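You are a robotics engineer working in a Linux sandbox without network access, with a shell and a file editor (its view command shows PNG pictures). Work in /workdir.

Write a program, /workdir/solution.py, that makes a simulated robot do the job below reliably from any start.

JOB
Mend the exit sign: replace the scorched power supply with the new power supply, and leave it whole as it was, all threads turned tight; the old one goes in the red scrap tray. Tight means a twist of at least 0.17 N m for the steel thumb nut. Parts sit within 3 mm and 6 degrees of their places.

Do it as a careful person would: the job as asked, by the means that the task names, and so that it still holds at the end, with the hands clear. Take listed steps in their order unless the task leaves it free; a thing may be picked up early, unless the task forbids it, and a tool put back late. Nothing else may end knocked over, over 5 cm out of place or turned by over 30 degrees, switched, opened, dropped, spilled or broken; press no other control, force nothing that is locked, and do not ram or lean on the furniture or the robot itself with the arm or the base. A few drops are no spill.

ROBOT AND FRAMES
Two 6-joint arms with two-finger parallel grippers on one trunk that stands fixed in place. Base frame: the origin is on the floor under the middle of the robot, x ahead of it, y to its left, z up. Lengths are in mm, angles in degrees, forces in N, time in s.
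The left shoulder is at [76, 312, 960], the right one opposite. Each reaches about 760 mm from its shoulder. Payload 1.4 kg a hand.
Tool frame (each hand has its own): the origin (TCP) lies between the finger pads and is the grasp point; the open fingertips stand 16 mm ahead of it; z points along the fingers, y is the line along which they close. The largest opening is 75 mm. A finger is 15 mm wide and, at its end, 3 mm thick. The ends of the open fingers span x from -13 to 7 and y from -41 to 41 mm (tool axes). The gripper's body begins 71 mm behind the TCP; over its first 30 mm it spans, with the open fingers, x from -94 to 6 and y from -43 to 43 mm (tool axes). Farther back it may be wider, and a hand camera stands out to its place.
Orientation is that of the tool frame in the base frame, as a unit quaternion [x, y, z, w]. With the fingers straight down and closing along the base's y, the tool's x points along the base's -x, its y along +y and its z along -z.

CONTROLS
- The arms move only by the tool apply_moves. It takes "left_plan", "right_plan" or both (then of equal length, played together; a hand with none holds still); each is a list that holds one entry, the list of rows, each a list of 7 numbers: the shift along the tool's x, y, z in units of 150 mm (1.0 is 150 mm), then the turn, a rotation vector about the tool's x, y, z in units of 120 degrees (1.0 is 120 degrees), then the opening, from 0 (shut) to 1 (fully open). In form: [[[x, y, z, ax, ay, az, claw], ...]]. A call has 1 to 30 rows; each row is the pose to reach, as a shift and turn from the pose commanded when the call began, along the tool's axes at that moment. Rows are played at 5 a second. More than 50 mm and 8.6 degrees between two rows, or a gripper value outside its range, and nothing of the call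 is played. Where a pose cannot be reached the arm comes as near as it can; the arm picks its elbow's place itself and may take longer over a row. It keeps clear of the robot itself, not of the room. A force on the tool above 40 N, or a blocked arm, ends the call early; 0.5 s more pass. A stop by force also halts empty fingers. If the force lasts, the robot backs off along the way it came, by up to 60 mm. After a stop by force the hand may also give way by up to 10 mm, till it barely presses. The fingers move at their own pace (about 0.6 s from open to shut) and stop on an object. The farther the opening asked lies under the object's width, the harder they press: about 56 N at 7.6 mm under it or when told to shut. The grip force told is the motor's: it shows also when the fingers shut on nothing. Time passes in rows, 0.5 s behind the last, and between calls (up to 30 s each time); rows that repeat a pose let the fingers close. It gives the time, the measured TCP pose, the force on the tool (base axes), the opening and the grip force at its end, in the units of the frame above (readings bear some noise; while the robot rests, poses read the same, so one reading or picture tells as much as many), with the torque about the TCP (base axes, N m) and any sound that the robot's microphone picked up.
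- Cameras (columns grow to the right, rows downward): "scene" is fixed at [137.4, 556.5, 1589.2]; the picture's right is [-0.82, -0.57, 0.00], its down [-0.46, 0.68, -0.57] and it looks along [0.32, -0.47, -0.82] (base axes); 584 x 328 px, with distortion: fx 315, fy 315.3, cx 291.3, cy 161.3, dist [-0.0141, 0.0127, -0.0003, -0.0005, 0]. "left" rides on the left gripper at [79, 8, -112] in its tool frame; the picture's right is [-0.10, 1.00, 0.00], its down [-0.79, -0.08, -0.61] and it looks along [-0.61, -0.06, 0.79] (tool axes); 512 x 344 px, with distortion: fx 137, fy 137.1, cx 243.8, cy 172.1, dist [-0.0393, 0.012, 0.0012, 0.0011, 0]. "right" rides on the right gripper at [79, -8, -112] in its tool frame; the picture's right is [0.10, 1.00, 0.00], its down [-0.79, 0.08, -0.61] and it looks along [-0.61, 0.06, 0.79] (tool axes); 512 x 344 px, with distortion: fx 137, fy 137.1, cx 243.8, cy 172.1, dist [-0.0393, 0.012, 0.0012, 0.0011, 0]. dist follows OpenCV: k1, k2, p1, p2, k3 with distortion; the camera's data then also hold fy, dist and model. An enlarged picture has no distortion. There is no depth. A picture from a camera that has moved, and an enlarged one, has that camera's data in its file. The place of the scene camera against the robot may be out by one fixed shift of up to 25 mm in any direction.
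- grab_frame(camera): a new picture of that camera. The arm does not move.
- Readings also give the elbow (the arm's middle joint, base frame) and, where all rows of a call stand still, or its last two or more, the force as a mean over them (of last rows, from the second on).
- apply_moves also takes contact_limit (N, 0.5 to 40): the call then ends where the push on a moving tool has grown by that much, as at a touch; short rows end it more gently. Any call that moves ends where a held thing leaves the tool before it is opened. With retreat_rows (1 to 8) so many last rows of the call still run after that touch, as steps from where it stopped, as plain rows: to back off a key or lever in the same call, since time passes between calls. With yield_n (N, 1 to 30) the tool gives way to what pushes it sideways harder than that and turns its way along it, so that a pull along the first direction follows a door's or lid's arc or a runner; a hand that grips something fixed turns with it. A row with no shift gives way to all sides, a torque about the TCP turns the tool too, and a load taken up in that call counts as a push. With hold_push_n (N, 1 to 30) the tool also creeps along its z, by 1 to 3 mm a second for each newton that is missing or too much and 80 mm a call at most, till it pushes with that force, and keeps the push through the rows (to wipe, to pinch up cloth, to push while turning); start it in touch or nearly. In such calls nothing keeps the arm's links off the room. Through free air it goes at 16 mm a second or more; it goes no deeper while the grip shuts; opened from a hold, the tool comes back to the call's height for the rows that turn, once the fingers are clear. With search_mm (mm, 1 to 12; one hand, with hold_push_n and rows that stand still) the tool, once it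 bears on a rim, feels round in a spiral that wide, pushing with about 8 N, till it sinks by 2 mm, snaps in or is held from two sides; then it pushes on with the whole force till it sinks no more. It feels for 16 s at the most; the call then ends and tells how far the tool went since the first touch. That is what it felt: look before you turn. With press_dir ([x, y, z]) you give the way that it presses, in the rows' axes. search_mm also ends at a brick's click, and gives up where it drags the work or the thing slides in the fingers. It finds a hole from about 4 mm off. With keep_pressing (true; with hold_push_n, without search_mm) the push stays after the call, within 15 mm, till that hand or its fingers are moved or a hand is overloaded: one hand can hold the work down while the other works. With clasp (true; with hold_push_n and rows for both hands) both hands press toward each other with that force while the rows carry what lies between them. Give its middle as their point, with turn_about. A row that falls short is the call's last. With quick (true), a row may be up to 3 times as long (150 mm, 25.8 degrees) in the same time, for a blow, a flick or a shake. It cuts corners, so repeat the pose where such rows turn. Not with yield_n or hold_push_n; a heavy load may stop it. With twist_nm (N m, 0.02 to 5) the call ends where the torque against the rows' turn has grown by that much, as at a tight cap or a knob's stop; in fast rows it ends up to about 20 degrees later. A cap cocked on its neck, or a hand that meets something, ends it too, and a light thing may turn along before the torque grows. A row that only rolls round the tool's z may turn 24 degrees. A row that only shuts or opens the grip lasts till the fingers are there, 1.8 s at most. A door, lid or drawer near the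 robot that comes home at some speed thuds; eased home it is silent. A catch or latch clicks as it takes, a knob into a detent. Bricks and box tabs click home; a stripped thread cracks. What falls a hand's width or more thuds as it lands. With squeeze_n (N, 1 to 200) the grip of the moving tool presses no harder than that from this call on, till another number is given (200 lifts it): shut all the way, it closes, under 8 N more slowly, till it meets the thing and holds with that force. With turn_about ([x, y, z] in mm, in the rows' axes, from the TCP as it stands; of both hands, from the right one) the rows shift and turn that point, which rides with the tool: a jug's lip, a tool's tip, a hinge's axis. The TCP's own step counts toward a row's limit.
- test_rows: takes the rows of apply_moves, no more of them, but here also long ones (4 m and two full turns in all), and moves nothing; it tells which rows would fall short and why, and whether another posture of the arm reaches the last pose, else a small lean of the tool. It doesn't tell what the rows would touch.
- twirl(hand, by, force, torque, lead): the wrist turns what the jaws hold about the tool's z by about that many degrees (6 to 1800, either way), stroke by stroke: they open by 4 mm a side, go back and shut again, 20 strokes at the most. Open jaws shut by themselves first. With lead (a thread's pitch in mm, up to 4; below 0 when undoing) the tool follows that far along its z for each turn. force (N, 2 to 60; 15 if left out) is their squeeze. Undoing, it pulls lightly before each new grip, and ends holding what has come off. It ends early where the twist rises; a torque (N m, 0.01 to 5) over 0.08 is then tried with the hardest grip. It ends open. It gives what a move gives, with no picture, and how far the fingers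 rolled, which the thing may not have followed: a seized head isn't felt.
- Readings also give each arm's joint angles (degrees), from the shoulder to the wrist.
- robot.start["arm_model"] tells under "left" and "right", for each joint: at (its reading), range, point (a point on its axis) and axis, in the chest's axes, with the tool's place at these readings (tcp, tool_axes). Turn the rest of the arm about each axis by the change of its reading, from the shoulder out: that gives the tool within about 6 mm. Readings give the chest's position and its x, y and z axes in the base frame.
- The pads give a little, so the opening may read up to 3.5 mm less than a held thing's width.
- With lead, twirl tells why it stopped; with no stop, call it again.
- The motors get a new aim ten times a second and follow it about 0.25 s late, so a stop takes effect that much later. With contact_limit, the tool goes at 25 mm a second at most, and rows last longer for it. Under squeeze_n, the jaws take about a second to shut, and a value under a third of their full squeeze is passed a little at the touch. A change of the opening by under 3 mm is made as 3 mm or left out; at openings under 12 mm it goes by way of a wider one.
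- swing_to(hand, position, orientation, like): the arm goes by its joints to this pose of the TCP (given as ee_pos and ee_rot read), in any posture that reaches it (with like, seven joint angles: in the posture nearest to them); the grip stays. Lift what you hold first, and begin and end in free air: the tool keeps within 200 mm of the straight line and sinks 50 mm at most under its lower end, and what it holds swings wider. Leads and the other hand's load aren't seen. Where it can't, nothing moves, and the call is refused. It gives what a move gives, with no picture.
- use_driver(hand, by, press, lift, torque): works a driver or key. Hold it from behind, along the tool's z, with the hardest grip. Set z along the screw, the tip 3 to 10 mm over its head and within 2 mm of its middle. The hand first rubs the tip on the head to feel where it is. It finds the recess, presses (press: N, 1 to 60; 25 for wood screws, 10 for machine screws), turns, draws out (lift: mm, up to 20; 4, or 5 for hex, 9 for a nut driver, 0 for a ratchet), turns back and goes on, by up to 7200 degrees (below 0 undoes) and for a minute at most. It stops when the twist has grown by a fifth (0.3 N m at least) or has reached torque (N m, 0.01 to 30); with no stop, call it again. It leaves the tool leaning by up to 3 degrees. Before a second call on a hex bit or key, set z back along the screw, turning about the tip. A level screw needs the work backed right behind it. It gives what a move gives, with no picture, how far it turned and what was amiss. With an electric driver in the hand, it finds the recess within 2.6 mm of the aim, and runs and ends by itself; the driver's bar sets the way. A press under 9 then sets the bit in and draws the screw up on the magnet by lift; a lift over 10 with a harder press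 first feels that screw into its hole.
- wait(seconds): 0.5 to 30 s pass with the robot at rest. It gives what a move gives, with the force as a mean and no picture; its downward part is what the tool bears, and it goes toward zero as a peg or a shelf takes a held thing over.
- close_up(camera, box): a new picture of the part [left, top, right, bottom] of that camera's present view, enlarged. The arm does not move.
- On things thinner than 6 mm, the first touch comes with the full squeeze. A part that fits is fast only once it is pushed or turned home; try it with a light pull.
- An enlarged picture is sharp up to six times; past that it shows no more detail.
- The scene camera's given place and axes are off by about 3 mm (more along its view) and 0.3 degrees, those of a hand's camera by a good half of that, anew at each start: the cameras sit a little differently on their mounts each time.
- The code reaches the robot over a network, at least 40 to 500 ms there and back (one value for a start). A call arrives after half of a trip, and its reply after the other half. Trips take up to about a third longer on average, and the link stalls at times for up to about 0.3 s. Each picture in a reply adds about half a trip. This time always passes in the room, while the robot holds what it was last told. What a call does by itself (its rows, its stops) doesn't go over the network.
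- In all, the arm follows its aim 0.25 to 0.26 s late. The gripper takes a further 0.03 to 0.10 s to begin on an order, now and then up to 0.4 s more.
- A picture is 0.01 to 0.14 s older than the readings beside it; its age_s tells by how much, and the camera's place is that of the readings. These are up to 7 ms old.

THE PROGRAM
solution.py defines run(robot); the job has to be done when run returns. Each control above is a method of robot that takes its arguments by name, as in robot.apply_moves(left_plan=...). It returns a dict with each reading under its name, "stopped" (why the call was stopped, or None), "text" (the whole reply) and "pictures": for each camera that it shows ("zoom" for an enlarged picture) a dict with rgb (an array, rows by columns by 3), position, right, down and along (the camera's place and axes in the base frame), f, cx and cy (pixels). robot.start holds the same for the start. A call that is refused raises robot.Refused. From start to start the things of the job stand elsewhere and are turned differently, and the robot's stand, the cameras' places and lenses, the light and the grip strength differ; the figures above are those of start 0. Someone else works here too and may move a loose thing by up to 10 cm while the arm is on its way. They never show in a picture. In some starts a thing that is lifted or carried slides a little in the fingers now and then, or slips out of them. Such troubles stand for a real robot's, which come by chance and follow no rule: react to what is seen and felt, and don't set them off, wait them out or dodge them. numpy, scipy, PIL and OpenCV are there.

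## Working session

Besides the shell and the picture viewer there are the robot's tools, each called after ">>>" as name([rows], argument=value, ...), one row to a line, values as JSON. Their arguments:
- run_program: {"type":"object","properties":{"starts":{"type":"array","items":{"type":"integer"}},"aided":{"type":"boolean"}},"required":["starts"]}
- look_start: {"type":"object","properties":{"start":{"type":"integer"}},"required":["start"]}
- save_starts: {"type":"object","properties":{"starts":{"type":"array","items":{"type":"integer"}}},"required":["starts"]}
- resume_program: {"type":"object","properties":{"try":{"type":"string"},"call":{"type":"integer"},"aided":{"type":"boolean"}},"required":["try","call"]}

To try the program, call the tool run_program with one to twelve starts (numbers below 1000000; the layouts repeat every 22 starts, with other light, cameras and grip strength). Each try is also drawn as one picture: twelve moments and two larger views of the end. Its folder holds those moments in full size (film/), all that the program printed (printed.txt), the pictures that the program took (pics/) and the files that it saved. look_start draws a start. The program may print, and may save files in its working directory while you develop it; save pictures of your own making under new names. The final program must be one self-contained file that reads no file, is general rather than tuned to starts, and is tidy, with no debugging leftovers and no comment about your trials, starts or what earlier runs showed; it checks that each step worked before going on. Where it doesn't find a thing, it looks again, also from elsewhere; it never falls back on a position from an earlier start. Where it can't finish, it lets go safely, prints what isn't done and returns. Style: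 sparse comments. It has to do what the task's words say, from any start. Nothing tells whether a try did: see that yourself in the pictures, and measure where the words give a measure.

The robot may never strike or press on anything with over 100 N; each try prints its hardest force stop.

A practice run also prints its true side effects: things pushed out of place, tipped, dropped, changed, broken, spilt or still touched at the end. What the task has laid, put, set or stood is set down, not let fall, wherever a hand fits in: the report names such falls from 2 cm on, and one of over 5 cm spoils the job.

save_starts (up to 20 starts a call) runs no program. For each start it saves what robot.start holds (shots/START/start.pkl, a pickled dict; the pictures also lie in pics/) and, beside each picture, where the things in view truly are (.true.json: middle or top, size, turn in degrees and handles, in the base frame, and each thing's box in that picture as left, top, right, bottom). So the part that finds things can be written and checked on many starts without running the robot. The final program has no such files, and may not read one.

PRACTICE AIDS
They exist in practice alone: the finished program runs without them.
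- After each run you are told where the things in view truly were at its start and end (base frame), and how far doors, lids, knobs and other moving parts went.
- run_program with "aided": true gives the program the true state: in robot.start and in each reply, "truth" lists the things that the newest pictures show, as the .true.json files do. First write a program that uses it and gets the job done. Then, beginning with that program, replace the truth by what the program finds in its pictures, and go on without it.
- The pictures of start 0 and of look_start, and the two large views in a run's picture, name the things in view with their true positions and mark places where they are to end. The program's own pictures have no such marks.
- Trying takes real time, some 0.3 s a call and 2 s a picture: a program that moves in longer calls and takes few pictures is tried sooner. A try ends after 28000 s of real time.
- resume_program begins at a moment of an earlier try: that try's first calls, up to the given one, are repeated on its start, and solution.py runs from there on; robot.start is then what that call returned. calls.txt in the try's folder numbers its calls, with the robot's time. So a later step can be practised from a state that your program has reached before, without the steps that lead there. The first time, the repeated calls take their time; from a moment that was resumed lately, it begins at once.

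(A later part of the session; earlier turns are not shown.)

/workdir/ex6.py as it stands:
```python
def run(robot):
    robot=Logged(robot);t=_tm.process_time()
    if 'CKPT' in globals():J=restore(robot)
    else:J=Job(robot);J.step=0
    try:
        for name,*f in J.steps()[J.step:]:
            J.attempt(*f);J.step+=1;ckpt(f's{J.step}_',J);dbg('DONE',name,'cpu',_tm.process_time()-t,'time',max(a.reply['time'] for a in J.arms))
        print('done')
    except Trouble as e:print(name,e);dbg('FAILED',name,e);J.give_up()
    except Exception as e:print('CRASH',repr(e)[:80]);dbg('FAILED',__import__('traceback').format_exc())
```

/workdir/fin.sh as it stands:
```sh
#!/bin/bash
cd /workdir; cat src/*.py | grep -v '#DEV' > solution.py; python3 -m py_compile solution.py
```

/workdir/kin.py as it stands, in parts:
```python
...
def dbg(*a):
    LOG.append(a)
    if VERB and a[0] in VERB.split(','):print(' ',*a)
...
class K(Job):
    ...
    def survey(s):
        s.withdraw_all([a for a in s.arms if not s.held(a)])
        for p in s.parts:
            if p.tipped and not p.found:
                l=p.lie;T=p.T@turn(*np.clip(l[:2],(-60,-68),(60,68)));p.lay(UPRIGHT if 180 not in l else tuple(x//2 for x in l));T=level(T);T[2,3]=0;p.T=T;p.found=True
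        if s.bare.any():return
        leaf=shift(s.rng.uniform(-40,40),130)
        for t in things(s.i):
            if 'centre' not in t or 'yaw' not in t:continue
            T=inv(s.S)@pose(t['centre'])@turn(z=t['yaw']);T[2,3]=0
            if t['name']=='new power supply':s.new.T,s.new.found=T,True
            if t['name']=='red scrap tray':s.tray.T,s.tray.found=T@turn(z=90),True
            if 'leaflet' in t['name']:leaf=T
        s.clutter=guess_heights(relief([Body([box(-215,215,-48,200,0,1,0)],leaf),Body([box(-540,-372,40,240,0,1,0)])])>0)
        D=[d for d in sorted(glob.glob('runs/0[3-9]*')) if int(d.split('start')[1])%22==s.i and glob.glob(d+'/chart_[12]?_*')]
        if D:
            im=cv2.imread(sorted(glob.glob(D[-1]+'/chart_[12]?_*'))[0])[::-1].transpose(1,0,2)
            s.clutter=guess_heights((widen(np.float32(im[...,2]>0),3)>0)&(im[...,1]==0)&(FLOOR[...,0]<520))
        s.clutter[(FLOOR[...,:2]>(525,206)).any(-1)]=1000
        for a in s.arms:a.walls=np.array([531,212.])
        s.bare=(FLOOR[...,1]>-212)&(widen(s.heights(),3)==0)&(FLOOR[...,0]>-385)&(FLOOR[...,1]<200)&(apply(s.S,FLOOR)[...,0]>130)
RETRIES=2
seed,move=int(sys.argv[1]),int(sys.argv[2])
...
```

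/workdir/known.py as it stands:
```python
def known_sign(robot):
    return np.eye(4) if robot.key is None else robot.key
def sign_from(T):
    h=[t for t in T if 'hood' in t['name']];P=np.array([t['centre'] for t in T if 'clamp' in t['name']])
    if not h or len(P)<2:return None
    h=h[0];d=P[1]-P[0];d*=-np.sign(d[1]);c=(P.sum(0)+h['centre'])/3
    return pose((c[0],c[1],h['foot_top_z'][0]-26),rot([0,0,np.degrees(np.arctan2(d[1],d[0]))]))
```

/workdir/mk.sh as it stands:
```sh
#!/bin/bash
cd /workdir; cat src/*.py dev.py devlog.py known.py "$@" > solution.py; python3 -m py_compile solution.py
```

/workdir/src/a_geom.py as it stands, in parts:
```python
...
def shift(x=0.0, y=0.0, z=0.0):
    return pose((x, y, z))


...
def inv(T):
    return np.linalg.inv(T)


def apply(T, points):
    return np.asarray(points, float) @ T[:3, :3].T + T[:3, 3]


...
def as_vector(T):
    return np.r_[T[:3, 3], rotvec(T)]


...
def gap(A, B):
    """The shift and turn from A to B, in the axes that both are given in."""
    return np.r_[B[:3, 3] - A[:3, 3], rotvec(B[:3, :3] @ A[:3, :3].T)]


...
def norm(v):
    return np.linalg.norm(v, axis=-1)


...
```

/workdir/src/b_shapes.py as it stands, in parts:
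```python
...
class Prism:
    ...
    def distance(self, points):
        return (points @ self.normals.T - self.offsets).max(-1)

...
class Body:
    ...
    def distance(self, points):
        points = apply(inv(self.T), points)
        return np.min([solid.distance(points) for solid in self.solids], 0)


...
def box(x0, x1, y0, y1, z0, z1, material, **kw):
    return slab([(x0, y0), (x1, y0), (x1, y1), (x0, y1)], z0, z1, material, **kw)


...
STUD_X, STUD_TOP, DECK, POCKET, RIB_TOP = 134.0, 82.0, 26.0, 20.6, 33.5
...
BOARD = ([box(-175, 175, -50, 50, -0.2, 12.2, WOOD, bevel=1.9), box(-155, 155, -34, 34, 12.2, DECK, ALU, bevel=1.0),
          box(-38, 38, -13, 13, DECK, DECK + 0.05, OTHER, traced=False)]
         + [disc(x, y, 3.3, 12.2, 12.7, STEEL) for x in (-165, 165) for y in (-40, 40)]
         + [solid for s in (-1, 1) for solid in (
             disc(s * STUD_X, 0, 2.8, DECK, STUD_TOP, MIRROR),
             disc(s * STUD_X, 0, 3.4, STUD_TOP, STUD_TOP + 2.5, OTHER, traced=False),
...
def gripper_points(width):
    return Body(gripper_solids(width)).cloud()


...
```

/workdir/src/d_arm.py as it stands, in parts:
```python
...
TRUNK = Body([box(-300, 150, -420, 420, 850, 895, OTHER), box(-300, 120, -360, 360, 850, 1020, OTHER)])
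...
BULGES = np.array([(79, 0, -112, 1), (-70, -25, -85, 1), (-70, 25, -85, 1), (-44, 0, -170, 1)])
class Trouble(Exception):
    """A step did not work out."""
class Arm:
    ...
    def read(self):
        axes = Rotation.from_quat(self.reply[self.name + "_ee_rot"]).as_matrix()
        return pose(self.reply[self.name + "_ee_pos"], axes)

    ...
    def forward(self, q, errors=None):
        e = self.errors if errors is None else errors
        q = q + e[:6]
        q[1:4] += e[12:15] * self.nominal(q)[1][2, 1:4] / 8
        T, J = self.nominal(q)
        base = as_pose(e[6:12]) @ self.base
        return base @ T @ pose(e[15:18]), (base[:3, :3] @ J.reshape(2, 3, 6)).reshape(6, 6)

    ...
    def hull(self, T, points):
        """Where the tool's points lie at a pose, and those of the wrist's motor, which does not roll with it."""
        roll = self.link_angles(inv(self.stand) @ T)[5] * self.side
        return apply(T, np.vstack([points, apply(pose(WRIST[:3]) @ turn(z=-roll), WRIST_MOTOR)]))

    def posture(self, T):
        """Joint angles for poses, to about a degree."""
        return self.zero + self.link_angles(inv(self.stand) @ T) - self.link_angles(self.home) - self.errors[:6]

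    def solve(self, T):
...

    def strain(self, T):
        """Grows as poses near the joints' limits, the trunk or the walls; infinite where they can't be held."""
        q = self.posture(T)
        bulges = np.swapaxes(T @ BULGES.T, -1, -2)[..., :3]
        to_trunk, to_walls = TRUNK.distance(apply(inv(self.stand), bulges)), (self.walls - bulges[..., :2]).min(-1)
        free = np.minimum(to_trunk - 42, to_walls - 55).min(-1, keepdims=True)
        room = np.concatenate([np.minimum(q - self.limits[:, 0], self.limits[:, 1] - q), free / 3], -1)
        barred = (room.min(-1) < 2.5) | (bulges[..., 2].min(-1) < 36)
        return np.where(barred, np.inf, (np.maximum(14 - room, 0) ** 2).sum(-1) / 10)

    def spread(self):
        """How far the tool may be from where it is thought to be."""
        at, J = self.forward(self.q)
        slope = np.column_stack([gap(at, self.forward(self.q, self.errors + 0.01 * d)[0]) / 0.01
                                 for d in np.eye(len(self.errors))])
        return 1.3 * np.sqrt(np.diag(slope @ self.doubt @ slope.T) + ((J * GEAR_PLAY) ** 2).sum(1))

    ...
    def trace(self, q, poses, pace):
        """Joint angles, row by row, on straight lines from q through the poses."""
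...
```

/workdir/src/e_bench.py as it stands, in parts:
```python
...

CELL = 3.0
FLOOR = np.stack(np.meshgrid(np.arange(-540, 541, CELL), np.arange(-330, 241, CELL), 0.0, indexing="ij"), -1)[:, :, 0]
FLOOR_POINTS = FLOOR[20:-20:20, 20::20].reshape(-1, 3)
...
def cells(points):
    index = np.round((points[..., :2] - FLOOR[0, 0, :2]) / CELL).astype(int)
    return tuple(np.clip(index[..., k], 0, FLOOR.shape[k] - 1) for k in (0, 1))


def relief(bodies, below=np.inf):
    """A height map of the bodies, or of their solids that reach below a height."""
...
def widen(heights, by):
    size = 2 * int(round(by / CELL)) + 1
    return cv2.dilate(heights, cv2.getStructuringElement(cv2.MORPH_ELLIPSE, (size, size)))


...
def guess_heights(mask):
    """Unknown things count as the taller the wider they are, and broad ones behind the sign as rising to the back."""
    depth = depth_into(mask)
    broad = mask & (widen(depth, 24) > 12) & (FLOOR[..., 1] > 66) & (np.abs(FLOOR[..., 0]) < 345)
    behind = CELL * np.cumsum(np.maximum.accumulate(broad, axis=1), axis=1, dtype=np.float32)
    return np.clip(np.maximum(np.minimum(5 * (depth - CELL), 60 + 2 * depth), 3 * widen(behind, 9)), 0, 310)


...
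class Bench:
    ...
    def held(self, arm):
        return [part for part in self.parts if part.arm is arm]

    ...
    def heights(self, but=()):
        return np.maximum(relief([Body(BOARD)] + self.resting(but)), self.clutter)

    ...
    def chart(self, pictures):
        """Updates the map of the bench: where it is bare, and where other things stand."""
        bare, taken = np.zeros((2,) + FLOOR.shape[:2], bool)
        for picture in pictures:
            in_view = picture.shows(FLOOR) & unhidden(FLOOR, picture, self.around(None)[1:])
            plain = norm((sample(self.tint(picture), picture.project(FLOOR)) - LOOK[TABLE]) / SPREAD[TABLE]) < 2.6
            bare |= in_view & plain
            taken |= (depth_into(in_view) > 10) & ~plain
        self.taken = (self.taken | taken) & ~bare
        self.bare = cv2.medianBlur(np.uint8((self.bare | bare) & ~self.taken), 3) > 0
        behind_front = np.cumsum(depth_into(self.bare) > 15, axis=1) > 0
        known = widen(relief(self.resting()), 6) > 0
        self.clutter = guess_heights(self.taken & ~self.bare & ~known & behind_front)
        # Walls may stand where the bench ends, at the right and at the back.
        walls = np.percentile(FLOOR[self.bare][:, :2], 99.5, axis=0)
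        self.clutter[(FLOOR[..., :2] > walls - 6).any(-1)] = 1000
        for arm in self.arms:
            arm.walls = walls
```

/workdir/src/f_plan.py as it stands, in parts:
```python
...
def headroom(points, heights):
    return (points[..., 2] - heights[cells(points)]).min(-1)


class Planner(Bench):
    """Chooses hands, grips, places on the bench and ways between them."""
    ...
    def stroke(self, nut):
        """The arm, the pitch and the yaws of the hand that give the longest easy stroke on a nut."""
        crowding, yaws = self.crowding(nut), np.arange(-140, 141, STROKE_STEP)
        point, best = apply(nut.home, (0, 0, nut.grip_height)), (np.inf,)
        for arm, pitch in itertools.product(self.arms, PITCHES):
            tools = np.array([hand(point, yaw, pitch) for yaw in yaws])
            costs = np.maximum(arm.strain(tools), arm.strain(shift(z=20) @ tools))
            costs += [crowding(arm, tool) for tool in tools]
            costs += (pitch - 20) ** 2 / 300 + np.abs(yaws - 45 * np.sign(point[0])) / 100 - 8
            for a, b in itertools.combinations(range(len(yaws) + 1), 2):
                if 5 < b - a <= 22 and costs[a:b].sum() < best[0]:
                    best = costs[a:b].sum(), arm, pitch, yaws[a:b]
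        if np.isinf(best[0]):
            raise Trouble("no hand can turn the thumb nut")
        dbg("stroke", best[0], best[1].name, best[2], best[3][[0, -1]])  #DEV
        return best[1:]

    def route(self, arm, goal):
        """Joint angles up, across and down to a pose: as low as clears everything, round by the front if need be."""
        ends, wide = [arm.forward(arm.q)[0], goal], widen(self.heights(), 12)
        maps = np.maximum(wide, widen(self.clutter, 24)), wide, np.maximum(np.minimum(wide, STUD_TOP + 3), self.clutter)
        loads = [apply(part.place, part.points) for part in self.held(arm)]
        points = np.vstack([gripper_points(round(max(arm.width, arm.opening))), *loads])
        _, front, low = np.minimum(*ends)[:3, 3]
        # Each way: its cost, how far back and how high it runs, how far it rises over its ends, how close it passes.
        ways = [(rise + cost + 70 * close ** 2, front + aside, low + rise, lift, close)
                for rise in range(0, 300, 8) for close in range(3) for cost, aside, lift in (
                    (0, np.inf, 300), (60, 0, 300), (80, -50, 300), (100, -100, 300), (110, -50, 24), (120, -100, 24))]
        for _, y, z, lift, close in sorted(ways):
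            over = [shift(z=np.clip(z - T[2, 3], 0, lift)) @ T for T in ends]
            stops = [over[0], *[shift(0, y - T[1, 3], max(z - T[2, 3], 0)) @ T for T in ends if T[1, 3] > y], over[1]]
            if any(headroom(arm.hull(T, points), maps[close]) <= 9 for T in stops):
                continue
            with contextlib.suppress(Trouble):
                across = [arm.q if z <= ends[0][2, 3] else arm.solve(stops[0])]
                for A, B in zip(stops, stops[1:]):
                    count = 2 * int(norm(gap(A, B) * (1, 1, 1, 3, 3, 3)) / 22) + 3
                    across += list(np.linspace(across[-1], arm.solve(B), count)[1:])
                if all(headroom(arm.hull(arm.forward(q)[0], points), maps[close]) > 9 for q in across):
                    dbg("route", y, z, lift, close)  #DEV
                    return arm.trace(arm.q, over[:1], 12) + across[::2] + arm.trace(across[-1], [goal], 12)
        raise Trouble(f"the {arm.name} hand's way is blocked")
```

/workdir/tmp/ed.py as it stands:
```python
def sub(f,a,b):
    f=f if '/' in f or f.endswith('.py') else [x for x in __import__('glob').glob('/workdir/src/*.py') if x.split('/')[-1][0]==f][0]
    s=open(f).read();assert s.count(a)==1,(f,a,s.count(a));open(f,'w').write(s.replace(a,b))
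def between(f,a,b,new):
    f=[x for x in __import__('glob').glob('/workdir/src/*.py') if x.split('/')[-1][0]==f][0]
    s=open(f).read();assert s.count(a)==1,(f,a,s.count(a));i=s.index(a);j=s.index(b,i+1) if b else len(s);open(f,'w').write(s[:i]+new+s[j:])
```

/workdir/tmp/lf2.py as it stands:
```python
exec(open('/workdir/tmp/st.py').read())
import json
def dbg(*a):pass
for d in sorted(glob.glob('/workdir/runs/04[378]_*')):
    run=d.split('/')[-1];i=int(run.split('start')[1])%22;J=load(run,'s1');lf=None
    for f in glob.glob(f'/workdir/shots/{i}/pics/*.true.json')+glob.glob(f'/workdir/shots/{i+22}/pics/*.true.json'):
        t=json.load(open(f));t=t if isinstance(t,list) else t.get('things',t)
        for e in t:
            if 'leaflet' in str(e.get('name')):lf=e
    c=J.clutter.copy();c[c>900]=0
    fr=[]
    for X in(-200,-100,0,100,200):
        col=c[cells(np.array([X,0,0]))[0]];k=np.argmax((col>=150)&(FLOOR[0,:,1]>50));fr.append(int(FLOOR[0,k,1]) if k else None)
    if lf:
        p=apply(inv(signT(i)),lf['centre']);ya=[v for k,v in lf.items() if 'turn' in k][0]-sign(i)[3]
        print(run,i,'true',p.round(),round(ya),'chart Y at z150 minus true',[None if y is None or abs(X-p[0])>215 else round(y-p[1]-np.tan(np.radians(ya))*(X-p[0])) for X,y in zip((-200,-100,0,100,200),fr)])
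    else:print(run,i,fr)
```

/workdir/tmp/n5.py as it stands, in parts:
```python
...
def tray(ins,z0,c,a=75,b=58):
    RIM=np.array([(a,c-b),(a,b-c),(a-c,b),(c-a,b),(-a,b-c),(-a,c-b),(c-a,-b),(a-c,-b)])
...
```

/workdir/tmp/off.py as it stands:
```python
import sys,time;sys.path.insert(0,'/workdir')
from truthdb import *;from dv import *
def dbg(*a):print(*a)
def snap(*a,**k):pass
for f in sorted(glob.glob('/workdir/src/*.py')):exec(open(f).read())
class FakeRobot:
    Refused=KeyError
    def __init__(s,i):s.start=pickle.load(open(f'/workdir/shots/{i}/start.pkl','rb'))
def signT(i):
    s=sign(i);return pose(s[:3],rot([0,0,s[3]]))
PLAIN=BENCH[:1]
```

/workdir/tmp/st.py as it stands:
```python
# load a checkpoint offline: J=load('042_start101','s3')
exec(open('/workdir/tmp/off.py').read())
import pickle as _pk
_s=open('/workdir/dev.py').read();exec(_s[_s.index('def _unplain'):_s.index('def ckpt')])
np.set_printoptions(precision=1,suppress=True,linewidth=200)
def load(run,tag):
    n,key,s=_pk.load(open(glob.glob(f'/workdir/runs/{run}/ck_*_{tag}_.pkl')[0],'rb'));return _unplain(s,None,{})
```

```bash
cd /workdir && sed -i "s/if 'turn' in k/if 'yaw' in k/" tmp/lf2.py && python3 - <<'E'
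s=open('tmp/lf2.py').read()
s=s.replace("    c=J.clutter","    K={1:(658,46,887,-82),2:(654,191,897,-88),3:(632,209,897,-84),4:(629,-138,887,-91),5:(632,-57,897,-91),6:(672,31,883,-92),7:(646,220,893,-86),8:(640,65,892,-91),9:(610,-141,884,-87),10:(616,147,885,-81),11:(610,-77,894,-85),12:(614,84,896,-84)}\n    if i in K:lf=dict(centre=K[i][:3],yaw=K[i][3])\n    c=J.clutter")
open('tmp/lf2.py','w').write(s)
E
python3 tmp/lf2.py
```

```text
043_start101 13 true [-57. 142. 149.] 1 chart Y at z150 minus true [-8, 15, 14, 12, None]
043_start102 14 [144, 141, 150, 141, 138]
043_start103 15 true [-99. 134. 149.] 3 chart Y at z150 minus true [-11, 7, 1, -5, None]
043_start104 16 true [ 62. 131. 149.] -3 chart Y at z150 minus true [None, -4, 1, 3, -10]
043_start105 17 true [-43. 141. 149.] 2 chart Y at z150 minus true [-6, 2, -2, -6, None]
043_start106 18 true [ 47. 142. 149.] 3 chart Y at z150 minus true [None, 12, 7, -1, -12]
043_start107 19 true [ 39. 146. 149.] 2 chart Y at z150 minus true [None, -6, -9, -9, -12]
043_start108 20 true [ 87. 150. 149.] -1 chart Y at z150 minus true [None, -10, -8, -3, -10]
043_start109 21 true [ -2. 138. 149.] 5 chart Y at z150 minus true [-12, 0, -6, 0, -12]
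043_start110 0 [147, 147, 147, 147, None]
047_start111 1 true [ 17. 145. 140.] 1 chart Y at z150 minus true [None, 5, 2, 3, -11]
047_start112 2 true [-106.  137.  166.] 3 chart Y at z150 minus true [1, 7, 1, -5, None]
048_start113 3 true [-86. 158. 151.] -1 chart Y at z150 minus true [-6, -9, -8, -7, None]
048_start114 4 true [108. 125. 149.] 2 chart Y at z150 minus true [None, 22, 19, 19, -17]
048_start115 5 true [  2. 124. 156.] 1 chart Y at z150 minus true [-1, 18, 20, 19, -7]
048_start116 6 true [-11. 144. 144.] 3 chart Y at z150 minus true [-11, -1, -7, 0, -6]
048_start117 7 true [-103.  150.  156.] -1 chart Y at z150 minus true [-3, -3, -1, -7, None]
048_start118 8 true [-35. 151. 153.] -3 chart Y at z150 minus true [-13, -10, -8, -3, None]
048_start119 9 true [102. 132. 146.] 3 chart Y at z150 minus true [None, 12, 9, 3, -9]
048_start120 10 true [  2. 134. 139.] 2 chart Y at z150 minus true [0, 8, 4, -6, -10]
048_start121 11 true [ 95. 123. 161.] 0 chart Y at z150 minus true [None, 4, 13, 6, -9]
048_start122 12 true [  6. 145. 163.] 2 chart Y at z150 minus true [2, -4, -4, -10, -13]
```

```bash
cd /workdir && cat tmp/ed.py; sed -n 1,54p kin.py | cut -c1-200; sed -n '80,$p' kin.py | cut -c1-200; nproc
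```

```text
def sub(f,a,b):
    f=f if '/' in f or f.endswith('.py') else [x for x in __import__('glob').glob('/workdir/src/*.py') if x.split('/')[-1][0]==f][0]
    s=open(f).read();assert s.count(a)==1,(f,a,s.count(a));open(f,'w').write(s.replace(a,b))
def between(f,a,b,new):
    f=[x for x in __import__('glob').glob('/workdir/src/*.py') if x.split('/')[-1][0]==f][0]
    s=open(f).read();assert s.count(a)==1,(f,a,s.count(a));i=s.index(a);j=s.index(b,i+1) if b else len(s);open(f,'w').write(s[:i]+new+s[j:])
"""offline kinematic dry run: python3 kin.py seed move layouts..."""
exec(open('/workdir/tmp/off.py').read())
import os
VERB=os.environ.get('V');LOG=[]
def dbg(*a):
    LOG.append(a)
    if VERB and a[0] in VERB.split(','):print(' ',*a)
def show(*a):pass
def why():return repr(__import__("sys").exc_info()[1])
def tru(*a):return ''
def dump_chart(*a):pass
class R(FakeRobot):
    def wait(s,**k):return None
def play(s,commands,opening=None,**o):
    if opening is not None:s.opening=opening
    w=s.opening
    if w==0:w=min(J.parts,key=lambda p:norm(apply(p.T,(0,0,p.grip_height))-apply(s.tool,(0,0,10)))+1000*(p is not J.cur)).width-1
    s.reply[s.name+'_width']=w
def follow(s,path,**o):
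    play(s,[],**o);s.q=s.q_command=path[-1];J.rows+=len(path)+5
    J.worst=min(J.worst,min((TRUNK.distance((inv(s.stand)@s.forward(q)[0]@BULGES.T).T[:,:3]).min() for q in path[::2])))
def swing(s,q):s.q=s.q_command=q;s.in_step=True
Arm.play,Arm.follow,Arm.swing=play,follow,swing
Arm.press=lambda s,*a:setattr(s,'heard','snap')
_take=Arm.take
Arm.take=lambda s,r:_take(s,dict(r)) if r else None
class K(Job):
    def calibrate(s,a):pass
    def find_sign(s,a):
        a.set_base(inv(s.S));a.errors[:6]=s.rng.normal(size=6)*(.5,.5,.7,2.8,1.8,2.6);return True
    def look(s,*a):pass
    def inspect(s,p):return True
    def feel_in(s,*a):pass
    def finish(s):
        for a in s.arms:s.withdraw(a)
    def spot(s,arm,p,w):
        if p is not s.tray:s.cur=p
        if p.over_home(p.T):p.T=shift(z=max(-p.lift,0))@p.T
        if s.move and p.T[2,3]<1 and w>8 and (s.move<2 or p.material in LIES) and s.rng.random()<0.3:
            h=widen(s.heights([p]),8)
            for _ in range(200):
                d=s.rng.uniform(-100,100,2);T=shift(*d)@p.T@turn(z=s.rng.uniform(-30,30));P=apply(T,p.points)
                if 40<norm(d)<100 and h[cells(P)].max()==0 and s.bare[cells(P)].all():
                    p.T=T;p.lay(LIES[p.material][s.rng.integers(len(LIES[p.material]))] if s.move==2 and p.material in LIES else UPRIGHT);s.move=0;dbg('TROUBLE',f'moved {p.name} {T[:2,3].round()} {rou
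    def strokes(s,nut,way):
        nut.T=shift(z=5 if way>0 else 1)@nut.home
        for a in s.arms:a.reply[a.name+'_wrist_torque']=[0,0,0]
        for arm in super().strokes(nut,way):
            arm.reply[arm.name+'_wrist_torque']=[0,0,float(nut.lift<=0)]
            yield arm
    def survey(s):
        s.withdraw_all([a for a in s.arms if not s.held(a)])
        for p in s.parts:
            if p.tipped and not p.found:
        p=f[1] if len(f)>1 else J.new;cr=J.crowding(p)
        for a in J.arms:
            for yaw in(-90,90):print(a.name,yaw,[[(round(float(min(a.strain(T),99))),round(float(min(cr(a,T),9)))) for T in[p.T@turn(z=yaw)@hand((0,-p.grip_places[-1],p.grip_height),0,pi,le) for le in
    print(i,res,'cpu',round(time.time()-t),'rows',J.rows,'trunk',round(J.worst),'cost',round(max(a[2] for a in LOG if a[0]=='plan')) if any(a[0]=='plan' for a in LOG) else '','legs',sum(len(a[4]) for 
2
```

```bash
cd /workdir && python3 - <<'E'
exec(open('tmp/ed.py').read())
sub('e','''        self.clutter = guess_heights(self.taken & ~self.bare & ~known & behind_front)
''','''        # The sign may hide the foot of what stands behind it.
        foot = (FLOOR[..., 1] > 70) & (np.abs(FLOOR[..., 0]) < 200) & np.roll(self.taken, -10, axis=1)
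        self.clutter = guess_heights((self.taken | foot) & ~self.bare & ~known & behind_front)
''')
s=open('kin.py').read()
a=s.index("        s.clutter=guess_heights(relief([Body([box(-215");b=s.index("RETRIES=2")
s=s[:a]+'''        D=[d for d in sorted(glob.glob('runs/04[378]*')) if int(d.split('start')[1])%22==s.i]
        C=load(D[-1][5:],'s1');s.bare,s.taken=C.bare,C.taken;s.new.T,s.tray.T=C.new.T,C.tray.T;s.new.found=s.tray.found=True;s.chart([])
        s.bare=s.bare|(widen(relief([s.new]),21)>0)&(s.clutter<20)&(widen(relief([Body(BOARD)]),3)==0);s.chart([])
'''+s[b:]
s=s.replace("exec(open('/workdir/tmp/off.py').read())","exec(open('/workdir/tmp/st.py').read())")
open('kin.py','w').write(s)
s=open('tmp/lf2.py').read().replace("    c=J.clutter","    J.chart([]);c=J.clutter");open('tmp/lf2.py','w').write(s)
E
python3 tmp/lf2.py | cut -d' ' -f1,2 --complement | sed 's/.*true //'| tr '\n' ' '
(python3 kin.py 1 0 0 1 2 3 4 5 6 7 8 9 10 > tmp/k1.txt 2>&1 &  python3 kin.py 1 0 11 12 13 14 15 16 17 18 19 20 21 > tmp/k2.txt 2>&1; wait); cat tmp/k1.txt tmp/k2.txt | cut -c1-200
```

```text
[-8, -15, -16, -18, None] [141, 138, 114, 111, 138] [-11, 4, -2, -17, None] [None, -4, 1, -18, -10] [-6, -13, -32, -18, None] [None, -18, -8, -31, -12] [None, -21, -9, -9, -12] [None, -22, -8, -3, -10] [-12, -18, -6, 0, -12] [147, 147, 135, 144, None] [None, -25, -13, -27, -11] [1, -5, -14, -5, None] [-6, -9, -8, -7, None] [None, -8, -11, -11, -17] [-7, 6, 5, -11, -7] [-11, -13, -34, 0, -6] [-3, -3, -1, -22, None] [-13, -10, -8, -33, None] [None, 0, -6, -12, -9] [0, -1, 4, -24, -10] [None, -11, 4, -12, -9] [2, -10, -4, -10, -13] 0 ok cpu 56 rows 2052 trunk 82 cost 14 legs 17 zmax 284 []
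1 ok cpu 49 rows 2081 trunk 88 cost 16 legs 17 zmax 281 []
2 ok cpu 39 rows 1963 trunk 84 cost 7 legs 15 zmax 298 []
3 ok cpu 43 rows 1959 trunk 88 cost 10 legs 15 zmax 284 []
4 ok cpu 35 rows 2001 trunk 91 cost 4 legs 15 zmax 291 []
5 ok cpu 45 rows 2107 trunk 86 cost 26 legs 17 zmax 278 []
6 ok cpu 39 rows 1955 trunk 82 cost 7 legs 15 zmax 290 []
7 ok cpu 53 rows 2221 trunk 79 cost 15 legs 19 zmax 292 []
8 ok cpu 48 rows 2099 trunk 82 cost 13 legs 17 zmax 285 []
9 ok cpu 37 rows 1945 trunk 94 cost 5 legs 15 zmax 291 []
10 ok cpu 35 rows 1940 trunk 83 cost 8 legs 15 zmax 279 []
11 ok cpu 39 rows 1968 trunk 99 cost 3 legs 15 zmax 297 []
12 ok cpu 35 rows 1955 trunk 88 cost 4 legs 15 zmax 296 []
13 FAILED take off the left thumb nut['take_off', 'unscrew', 'strokes', 'strokes', 'reach', 'approach', 'travel', 'route'] cpu 12 rows 34 trunk 78 cost 6 legs 3 zmax 281 ['Trouble("the right hand\'s w
14 ok cpu 43 rows 2056 trunk 83 cost 11 legs 17 zmax 285 []
15 ok cpu 33 rows 2097 trunk 85 cost 10 legs 17 zmax 292 []
16 ok cpu 33 rows 1940 trunk 90 cost 9 legs 15 zmax 293 []
17 ok cpu 46 rows 2066 trunk 61 cost 21 legs 18 zmax 284 ['Trouble("the right hand\'s way is blocked")']
18 ok cpu 48 rows 2208 trunk 85 cost 35 legs 19 zmax 299 []
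19 ok cpu 49 rows 2018 trunk 83 cost 11 legs 17 zmax 283 []
20 ok cpu 41 rows 2027 trunk 79 cost 9 legs 15 zmax 282 []
21 ok cpu 46 rows 2098 trunk 87 cost 13 legs 17 zmax 289 []
```

```bash
cd /workdir && V=plan,route,TROUBLE python3 kin.py 1 0 13 | cut -c1-200; grep "stroke.*\(left\|right\)\|route" runs/043_start101/dbg.txt | head -8 | cut -c1-120; cp src/e_bench.py tmp/e_new.py; cp old/src_0104g/e_bench.py src/; python3 kin.py 1 0 13 17 18 5| cut -c1-200; cp tmp/e_new.py src/e_bench.py
cat > tmp/c13.py <<'E'
exec(open('/workdir/tmp/st.py').read())
ims=[]
for r in sys.argv[1:]:
    J=load(r,'s1')
    for k in range(2):
        im=np.dstack([np.clip(J.clutter,0,255),J.bare*120,J.taken*150]).astype(np.uint8).transpose(1,0,2)[::-1];ims.append(cv2.resize(im,None,fx=2,fy=2,interpolation=0));J.chart([])
cv2.imwrite('tmp/m1.png',np.vstack([np.hstack(ims[i:i+2]) for i in range(0,len(ims),2)]))
E
python3 tmp/c13.py 043_start101 043_start105
```

```text
  route inf 266.23308949402315 300 0
  route inf 280.87995407153824 300 0
  plan new supply 0.5838650478853564 22 [('right', array([ 3., -0., 26.]), 20, array([0., 0.]), 0, 90)]
  plan hood 5.620934793955289 22 [('right', array([13., -0., 33.]), 20, array([312.,  78.]), -15, 75)]
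  plan scorched supply 1.6667801916799498 22 [('right', array([ 3., -0., 26.]), 20, array([282., -95.]), 4, 94)]
  TROUBLE Trouble("the right hand's way is blocked")
  TROUBLE Trouble("the right hand's way is blocked")
  TROUBLE Trouble("the right hand's way is blocked")
13 FAILED take off the left thumb nut['take_off', 'unscrew', 'strokes', 'strokes', 'reach', 'approach', 'travel', 'route'] cpu 12 rows 34 trunk 78 cost 6 legs 3 zmax 281 ['Trouble("the right hand\'s w
[14] route inf 257.0 300 0
[15] route inf 239.35 300 0
[24] stroke -109.42 right 35 [ -7 112]
[24] route inf 116.19 300 0
[74] route -99.11 58.21 300 0
[79] stroke -167.53 right 20 [-28 119]
[79] route inf 61.85 300 0
[119] route inf 106.21 300 0
13 ok cpu 36 rows 1874 trunk 55 cost 7 legs 15 zmax 281 []
17 ok cpu 50 rows 2066 trunk 30 cost 21 legs 18 zmax 284 ['Trouble("the right hand\'s way is blocked")']
18 ok cpu 57 rows 2165 trunk 85 cost 30 legs 19 zmax 299 []
5 ok cpu 49 rows 2103 trunk 86 cost 23 legs 17 zmax 278 []
```

View /workdir/tmp/m1.png

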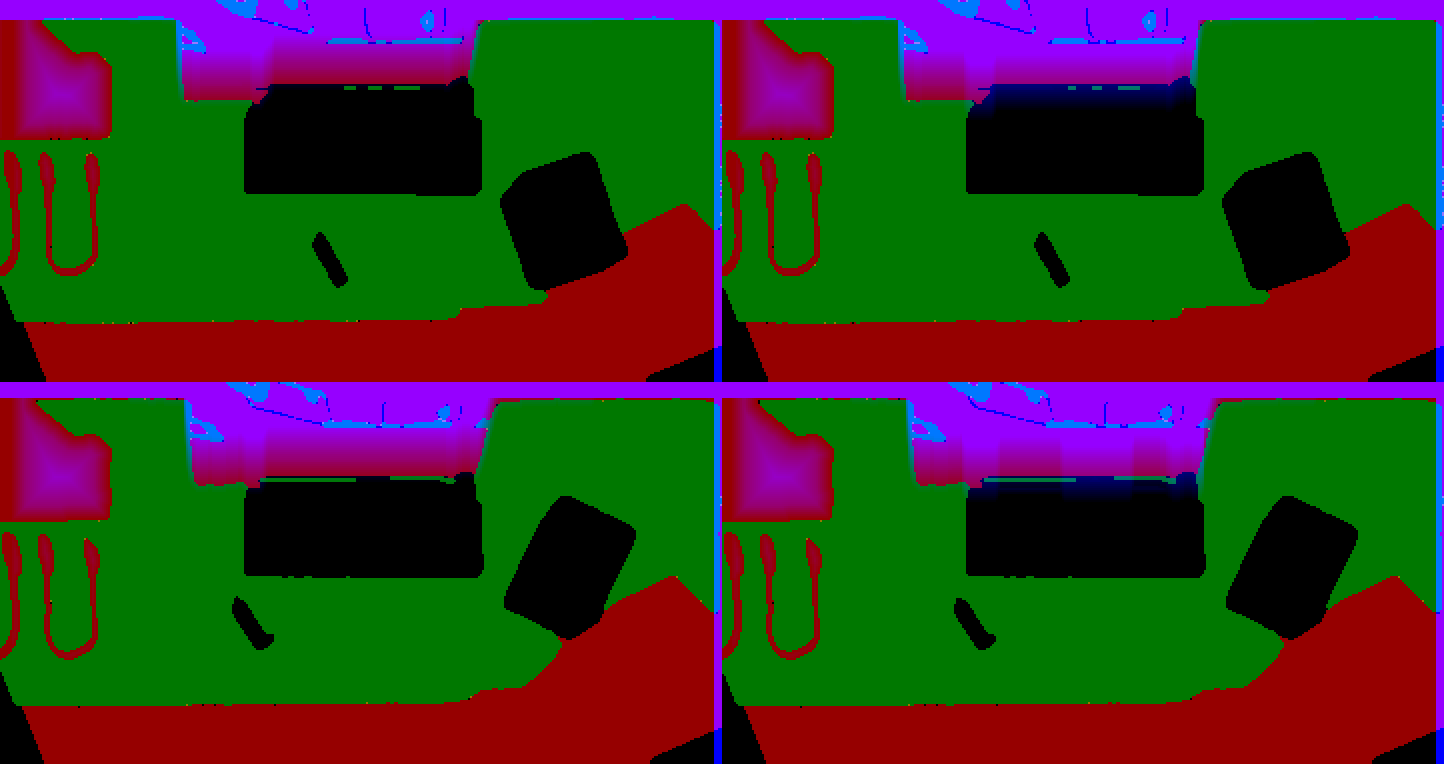

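```bash
cd /workdir && cat > tmp/dbgroute.py <<'E'
s=open('kin.py').read()
s=s.replace("RETRIES=2","""RETRIES=2
_r=Planner.route
def route(s,arm,goal):
    try:return _r(s,arm,goal)
    except Trouble:
        print('BLOCKED',arm.name,[p.name for p in s.held(arm)],'from',as_vector(arm.tool)[:3],arm.q.round(),'to',goal[:3,3],arm.posture(goal).round(),arm.limits.T.round())
        P=np.vstack([gripper_points(75)]+[apply(p.place,p.points) for p in s.held(arm)]);m=np.maximum(np.minimum(widen(s.heights(),12),STUD_TOP+3),s.clutter)
        for T0 in(arm.tool,goal):
          for z in(0,24,60,100):
            T=shift(z=z)@T0;H=arm.hull(T,P);h=H[:,2]-m[cells(H)];i=h.argmin();print('  ',z,h[i].round(),H[i].round(),apply(inv(T),H[i]).round(),arm.strain(T).round(),arm.posture(T).round())
        raise SystemExit
Planner.route=route""")
exec(s)
E
python3 tmp/dbgroute.py 1 0 13 & python3 tmp/dbgroute.py 1 0 17; wait
```

```text
BLOCKED right [] from [ 102.3 -139.2  266.2] [ 15.  -5. 101.  76. 116.  77.] to [-135.2   -4.9  121.6] [ 19.  67.  27.  75. 123.  74.] [[-146.  -86.   28.  -86.    4. -116.]
 [ 171.  116.  173.   86.  176.  116.]]
   0 250.0 [ 140. -149.  250.] [  3. -39.  16.] 1.0 [ 15.  -5. 101.  76. 116.  77.]
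   24 274.0 [ 140. -149.  274.] [  2. -39.  16.] 9.0 [ 15.  -4.  94.  81. 116.  77.]
   60 310.0 [ 140. -149.  310.] [  2. -39.  16.] inf [ 15.  -1.  83.  90. 116.  77.]
   100 350.0 [ 140. -149.  350.] [  2. -39.  16.] inf [ 15.   3.  69. 100. 116.  77.]
   0 39.0 [-98. -12. 106.] [  6. -38.  14.] inf [ 19.  67.  27.  75. 123.  74.]
   24 63.0 [-98. -12. 130.] [  6. -38.  14.] inf [ 19.  70.  14.  84. 123.  74.]
   60 99.0 [-98. -12. 166.] [  6. -38.  14.] inf [ 19.  67.  14.  88. 123.  74.]
   100 139.0 [-98. -12. 206.] [  6. -38.  14.] inf [ 19.  63.  14.  92. 123.  74.]
BLOCKED right ['hood'] from [55.  -0.  80.2] [ -7.  22. 118.  21.  68. -52.] to [-248.5 -161.6   70.7] [ 38.  66.  42.  51. 115.  45.] [[-146.  -86.   28.  -86.    4. -116.]
 [ 171.  116.  173.   86.  176.  116.]]
   0 3.0 [ 47. -11.  47.] [ 9. 11. 32.] 0.0 [ -7.  22. 118.  21.  68. -52.]
   24 27.0 [ 47. -11.  71.] [ 9. 11. 32.] 0.0 [ -7.  19. 115.  26.  68. -52.]
   60 63.0 [ 47. -11. 107.] [ 9. 11. 32.] 0.0 [ -7.  15. 111.  34.  68. -52.]
   100 103.0 [ 47. -11. 147.] [ 9. 11. 32.] 0.0 [ -7.  13. 105.  43.  68. -52.]
   0 38.0 [-243. -228.   38.] [68. 28. -2.] 0.0 [ 38.  66.  42.  51. 115.  45.]
   24 62.0 [-243. -228.   62.] [68. 28. -2.] 2.0 [ 38.  66.  37.  57. 115.  45.]
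   60 98.0 [-243. -228.   98.] [68. 28. -2.] inf [ 38.  70.  20.  69. 115.  45.]
   100 138.0 [-243. -228.  138.] [68. 28. -2.] inf [ 38.  69.  14.  76. 115.  45.]
```

```bash
cd /workdir && cp old/src_0104g/e_bench.py src/ && python3 - <<'E'
exec(open('tmp/ed.py').read())
between('d','''    def strain(self, T):''','''    def spread(self):''','''    def leeway(self, T):
        """How much nearer to the trunk, the walls or the bench the hand's bulky parts might come at these poses."""
        bulges = np.swapaxes(T @ BULGES.T, -1, -2)[..., :3]
        to_trunk, to_walls = TRUNK.distance(apply(inv(self.stand), bulges)), (self.walls - bulges[..., :2]).min(-1)
        return np.where(bulges[..., 2] < 36, 0, np.minimum(to_trunk - 42, to_walls - 55)).min(-1)

    def strain(self, T):
        """Grows as poses near the joints' limits, the trunk or the walls; infinite where they can't be held."""
        q, free = self.posture(T), self.leeway(T)[..., None]
        room = np.concatenate([np.minimum(q - self.limits[:, 0], self.limits[:, 1] - q), free / 3], -1)
        return np.where(room.min(-1) < 2.5, np.inf, (np.maximum(14 - room, 0) ** 2).sum(-1) / 10)

''')
sub('f','arm.strain(shift(z=20) @ tools))','arm.strain(shift(z=30) @ tools))')
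between('f','''    def route(self, arm, goal):''',None,'''    def route(self, arm, goal):
        """Joint angles up, across and down to a pose: as low as clears everything, round by the front if need be."""
        def clear(tools, close):
            return all(arm.leeway(T) > -close / 8 and headroom(arm.hull(T, points), maps[close]) > 9 for T in tools)

        # Height maps with ever less margin, by what it costs to pass that close.
        wide, things = widen(self.heights(), 12), self.clutter * (self.clutter < WALL_HEIGHT)
        maps = {0: np.maximum(wide, widen(things, 42)), 60: np.maximum(wide, widen(things, 27)), 130: wide,
                340: np.maximum(np.minimum(wide, STUD_TOP + 3), self.clutter)}
        loads = [apply(part.place, part.points) for part in self.held(arm)]
        points = np.vstack([gripper_points(round(max(arm.width, arm.opening))), *loads])
        ends, rises = [arm.forward(arm.q)[0], goal], np.arange(0, 300, 8)
        _, front, low = np.minimum(*ends)[:3, 3]
        within_reach = [max(rises * np.isfinite(arm.strain([shift(z=rise) for rise in rises] @ T))) for T in ends]
        # Each way: its cost, how far back and how high it runs, how far it may rise over its ends, how close it passes.
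        ways = [(rise + detour + slant + close, front + aside, low + rise, lifts, close)
                for rise in rises for close in maps for detour, aside in ((0, np.inf), (60, 0), (80, -50), (100, -100))
                for slant, lifts in ((0, [300, 300]), (20, within_reach), (30, [24, 24]))]
        for _, y, z, lifts, close in sorted(ways):
            over = [shift(z=np.clip(z - T[2, 3], 0, lift)) @ T for T, lift in zip(ends, lifts)]
            stops = [over[0], *[shift(0, y - T[1, 3], max(z - T[2, 3], 0)) @ T for T in ends if T[1, 3] > y], over[1]]
            if not clear(stops, close):
                continue
            with contextlib.suppress(Trouble):
                across = [arm.solve(stops[0]) if stops[0][2, 3] > ends[0][2, 3] else arm.q]
                for A, B in zip(stops, stops[1:]):
                    count = 2 * int(norm(gap(A, B) * (1, 1, 1, 3, 3, 3)) / 22) + 3
                    across += list(np.linspace(across[-1], arm.solve(B), count)[1:])
                if clear((arm.forward(q)[0] for q in across), close):
                    dbg("route", y, z, lifts, close)  #DEV
                    return arm.trace(arm.q, over[:1], 12) + across[::2] + arm.trace(across[-1], [goal], 12)
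        raise Trouble(f"the {arm.name} hand's way is blocked")
''')
sub('e','any(-1)] = 1000','any(-1)] = WALL_HEIGHT')
sub('e','CELL = 3.0\n','CELL, WALL_HEIGHT = 3.0, 1000\n')
s=open('kin.py').read()
s=s.replace("print(i,res,'cpu'","print(i,res,dict(collections.Counter((min(int(a[3][0]),int(a[3][1])),int(a[4])) for a in LOG if a[0]=='route')),[round(a[1]) for a in LOG if a[0]=='stroke' and len(a)==5][:2],'cpu'")
open('kin.py','w').write(s)
E
(python3 kin.py 1 0 13 9 5 4 > tmp/k1.txt 2>&1 &  python3 kin.py 1 0 17 18 7 > tmp/k2.txt 2>&1; wait); cat tmp/k1.txt tmp/k2.txt | cut -c1-300
```

```text
13 ok {(300, 0): 28, (300, 60): 1} [-127, -168] cpu 36 rows 1874 trunk 55 cost 7 legs 15 zmax 281 []
9 ok {(300, 0): 35} [-167, -168] cpu 40 rows 1946 trunk 94 cost 5 legs 15 zmax 291 []
5 ok {(300, 0): 37, (300, 60): 2} [-167, -167] cpu 54 rows 2114 trunk 86 cost 23 legs 17 zmax 278 []
4 ok {(300, 0): 37} [-167, -167] cpu 39 rows 2004 trunk 91 cost 4 legs 15 zmax 291 []
17 ok {(300, 0): 29, (40, 0): 1, (64, 0): 1} [-144, -168] cpu 46 rows 1981 trunk 61 cost 16 legs 17 zmax 284 []
18 ok {(300, 0): 37, (300, 60): 2} [-167, -142] cpu 56 rows 2169 trunk 85 cost 30 legs 19 zmax 299 []
7 ok {(300, 0): 39} [-167, -146] cpu 56 rows 2212 trunk 79 cost 15 legs 19 zmax 292 []
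```

```bash
cd /workdir; cat > kk.sh <<'E'
#!/bin/bash
# kk.sh "seed move" "seed move": two full dry runs in parallel, prints only odd lines
cd /workdir; export OMP_NUM_THREADS=1 OPENBLAS_NUM_THREADS=1
for a in "$@"; do python3 kin.py $a > "tmp/k_${a// /_}.txt" 2>&1 & 
while [ $(jobs -r | wc -l) -ge 2 ]; do sleep 2; done; done; wait
for a in "$@"; do f="tmp/k_${a// /_}.txt"; echo "$a: $(grep -c ' ok ' $f) ok"; grep -i "FAILED\|Error\|blocked\|no way\|reach\|no hand" $f | sed 's/{.*}//' | cut -c1-330; done
E
chmod +x kk.sh; ./kk.sh "2 1" "3 1" "4 1" "5 2"
```

```text
Still running in the background as job /tmp/bash_jobs.1000/7a55dfbe8d2d (pid 12006).
```

```bash
cd /workdir; wc -l tmp/k_*; sleep 570
```

```text
  22 tmp/k_2_1.txt
  22 tmp/k_3_1.txt
   3 tmp/k_4_1.txt
   2 tmp/k_5_2.txt
  49 total
```

```bash
sleep 575
```

```text
(no output)
```

```bash
J=/tmp/bash_jobs.1000/7a55dfbe8d2d; for i in $(seq 114); do [ -f $J/rc ] && break; sleep 5; done; cat $J/stdout; wc -l /workdir/tmp/k_*
```

```text
2 1: 22 ok
3 1: 22 ok
4 1: 22 ok
5 2: 20 ok
5 FAILED put in the new supply['put_in', 'carry', 'plan']  [-166, -167] cpu 64 rows 946 trunk 89 cost 25 legs 12 zmax 288 ['moved new supply [-316.  123.] -174 (90, 0, 0)', "Trouble('')", "Trouble('there is no way to move the new supply')"]
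10 FAILED put in the hood['put_in']  [-167, -147] cpu 43 rows 1917 trunk 85 cost 16 legs 19 zmax 284 ['moved hood [-145. -112.] -4 (90, 0, 0)', "Trouble('')", "Trouble('the hood does not sit in its place')"]
20 ok  [-165, -165] cpu 56 rows 2452 trunk 79 cost 25 legs 19 zmax 282 ['moved new supply [-184. -182.] 93 (180, 0, 0)', "Trouble('')", 'Trouble("a pose is out of the right arm\'s reach")']
   22 /workdir/tmp/k_2_1.txt
   22 /workdir/tmp/k_3_1.txt
   22 /workdir/tmp/k_4_1.txt
   26 /workdir/tmp/k_5_2.txt
   92 total
```

```bash
cd /workdir && ./fin.sh && python3 lint.py; ./mk.sh ex6.py
```

```text
(no output)
```

>>> run_program(starts=[123,127])

```text
start 123: the program ran to its end; ended at 1160 s after 416 calls; force stops 0; side effects: none; picture: runs/049_start123/film.png
truly, at the start (base frame, mm): green sign hood middle [490.0, -260.0, 782.0], turned -131.0 degrees; black end clamp middle [574.0, -163.0, 784.0], turned -131.0 degrees; black end clamp middle [407.0, -357.0, 784.0], turned 49.0 degrees; new power supply middle [403.0, -126.0, 750.0], turned 169.0 degrees; steel thumb nut middle [578.0, -159.0, 812.0], turned -131.0 degrees; steel thumb nut middle [403.0, -362.0, 812.0], turned -131.0 degrees; scrap tray top [223.0, -408.0, 742.0], turned -112.0 degrees; red scrap tray middle [223.0, -408.0, 753.0], turned -112.0 degrees; exit sign leaflet middle [635.0, -309.0, 887.0], turned -130.0 degrees
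truly, at the end (base frame, mm): green sign hood middle [490.0, -260.0, 782.0], turned -131.0 degrees; black end clamp middle [572.0, -163.0, 784.0], turned -131.0 degrees; black end clamp middle [406.0, -357.0, 784.0], turned 49.0 degrees; new power supply middle [490.0, -260.0, 771.0], turned -131.0 degrees; steel thumb nut middle [578.0, -159.0, 812.0], turned 174.0 degrees; steel thumb nut middle [403.0, -362.0, 812.0], turned -150.0 degrees; scorched power supply middle [221.0, -407.0, 754.0], turned -127.0 degrees; scrap tray top [223.0, -408.0, 742.0], turned -112.0 degrees; red scrap tray middle [223.0, -408.0, 753.0], turned -112.0 degrees; exit sign leaflet middle [635.0, -309.0, 887.0], turned -130.0 degrees
done

start 127: the program ran to its end; ended at 1251 s after 444 calls; force stops 1, the hardest at 44 N; side effects: none; picture: runs/049_start127/film.png
truly, at the start (base frame, mm): green sign hood middle [474.0, -270.0, 780.0], turned -133.0 degrees; black end clamp middle [562.0, -177.0, 782.0], turned -133.0 degrees; black end clamp middle [386.0, -363.0, 782.0], turned 47.0 degrees; new power supply middle [495.0, -63.0, 748.0], turned -11.0 degrees; steel thumb nut middle [566.0, -172.0, 810.0], turned -133.0 degrees; steel thumb nut middle [382.0, -367.0, 810.0], turned -133.0 degrees; scrap tray top [234.0, -449.0, 740.0], turned -159.0 degrees; red scrap tray middle [234.0, -449.0, 751.0], turned -159.0 degrees; exit sign leaflet middle [606.0, -336.0, 885.0], turned -131.0 degrees
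truly, at the end (base frame, mm): green sign hood middle [474.0, -270.0, 780.0], turned -133.0 degrees; black end clamp middle [562.0, -178.0, 782.0], turned -134.0 degrees; black end clamp middle [385.0, -363.0, 782.0], turned 47.0 degrees; new power supply middle [474.0, -270.0, 769.0], turned -133.0 degrees; steel thumb nut middle [566.0, -172.0, 810.0], turned -120.0 degrees; steel thumb nut middle [382.0, -367.0, 810.0], turned -136.0 degrees; scorched power supply middle [232.0, -448.0, 752.0], turned -129.0 degrees; scrap tray top [234.0, -449.0, 740.0], turned -159.0 degrees; exit sign leaflet middle [606.0, -336.0, 885.0], turned -131.0 degrees; red scrap tray middle [234.0, -449.0, 751.0], turned -159.0 degrees
done
```

```bash
cd /workdir && python3 sm.py 049 | sed 's/| label[^|]*//'
```

```text
049_start123 taps 2 1 1 1 3 2 | seat 0.2 1.0 0.6 0.7 6.0 5.2 | fin 1.2 0.8 0.9 0.2 0.7 | tight 0.38 0.38 | push 10 18 | badlooks 0 | low
    [162]pop; [184]snap; [386]stopped in row 4 (right hand): the held thing left the tool;; [386]stopped in row 4 (right hand): the held thing left the tool; the comma
049_start127 taps 3 1 1 4 2 3 2 | seat 0.2 0.7 0.5 0.7 6.3 5.7 | fin 0.9 1.1 0.4 0.5 0.7 | tight 0.34 0.47 | push 10 18 26 10 18 | badlooks 1 | low
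    [157]pop; [196]stopped in row 4 (right hand): the force on the tool passed ; [196]stopped in row 4 (right hand): the force on the tool passed its limit ; [220]snap
```

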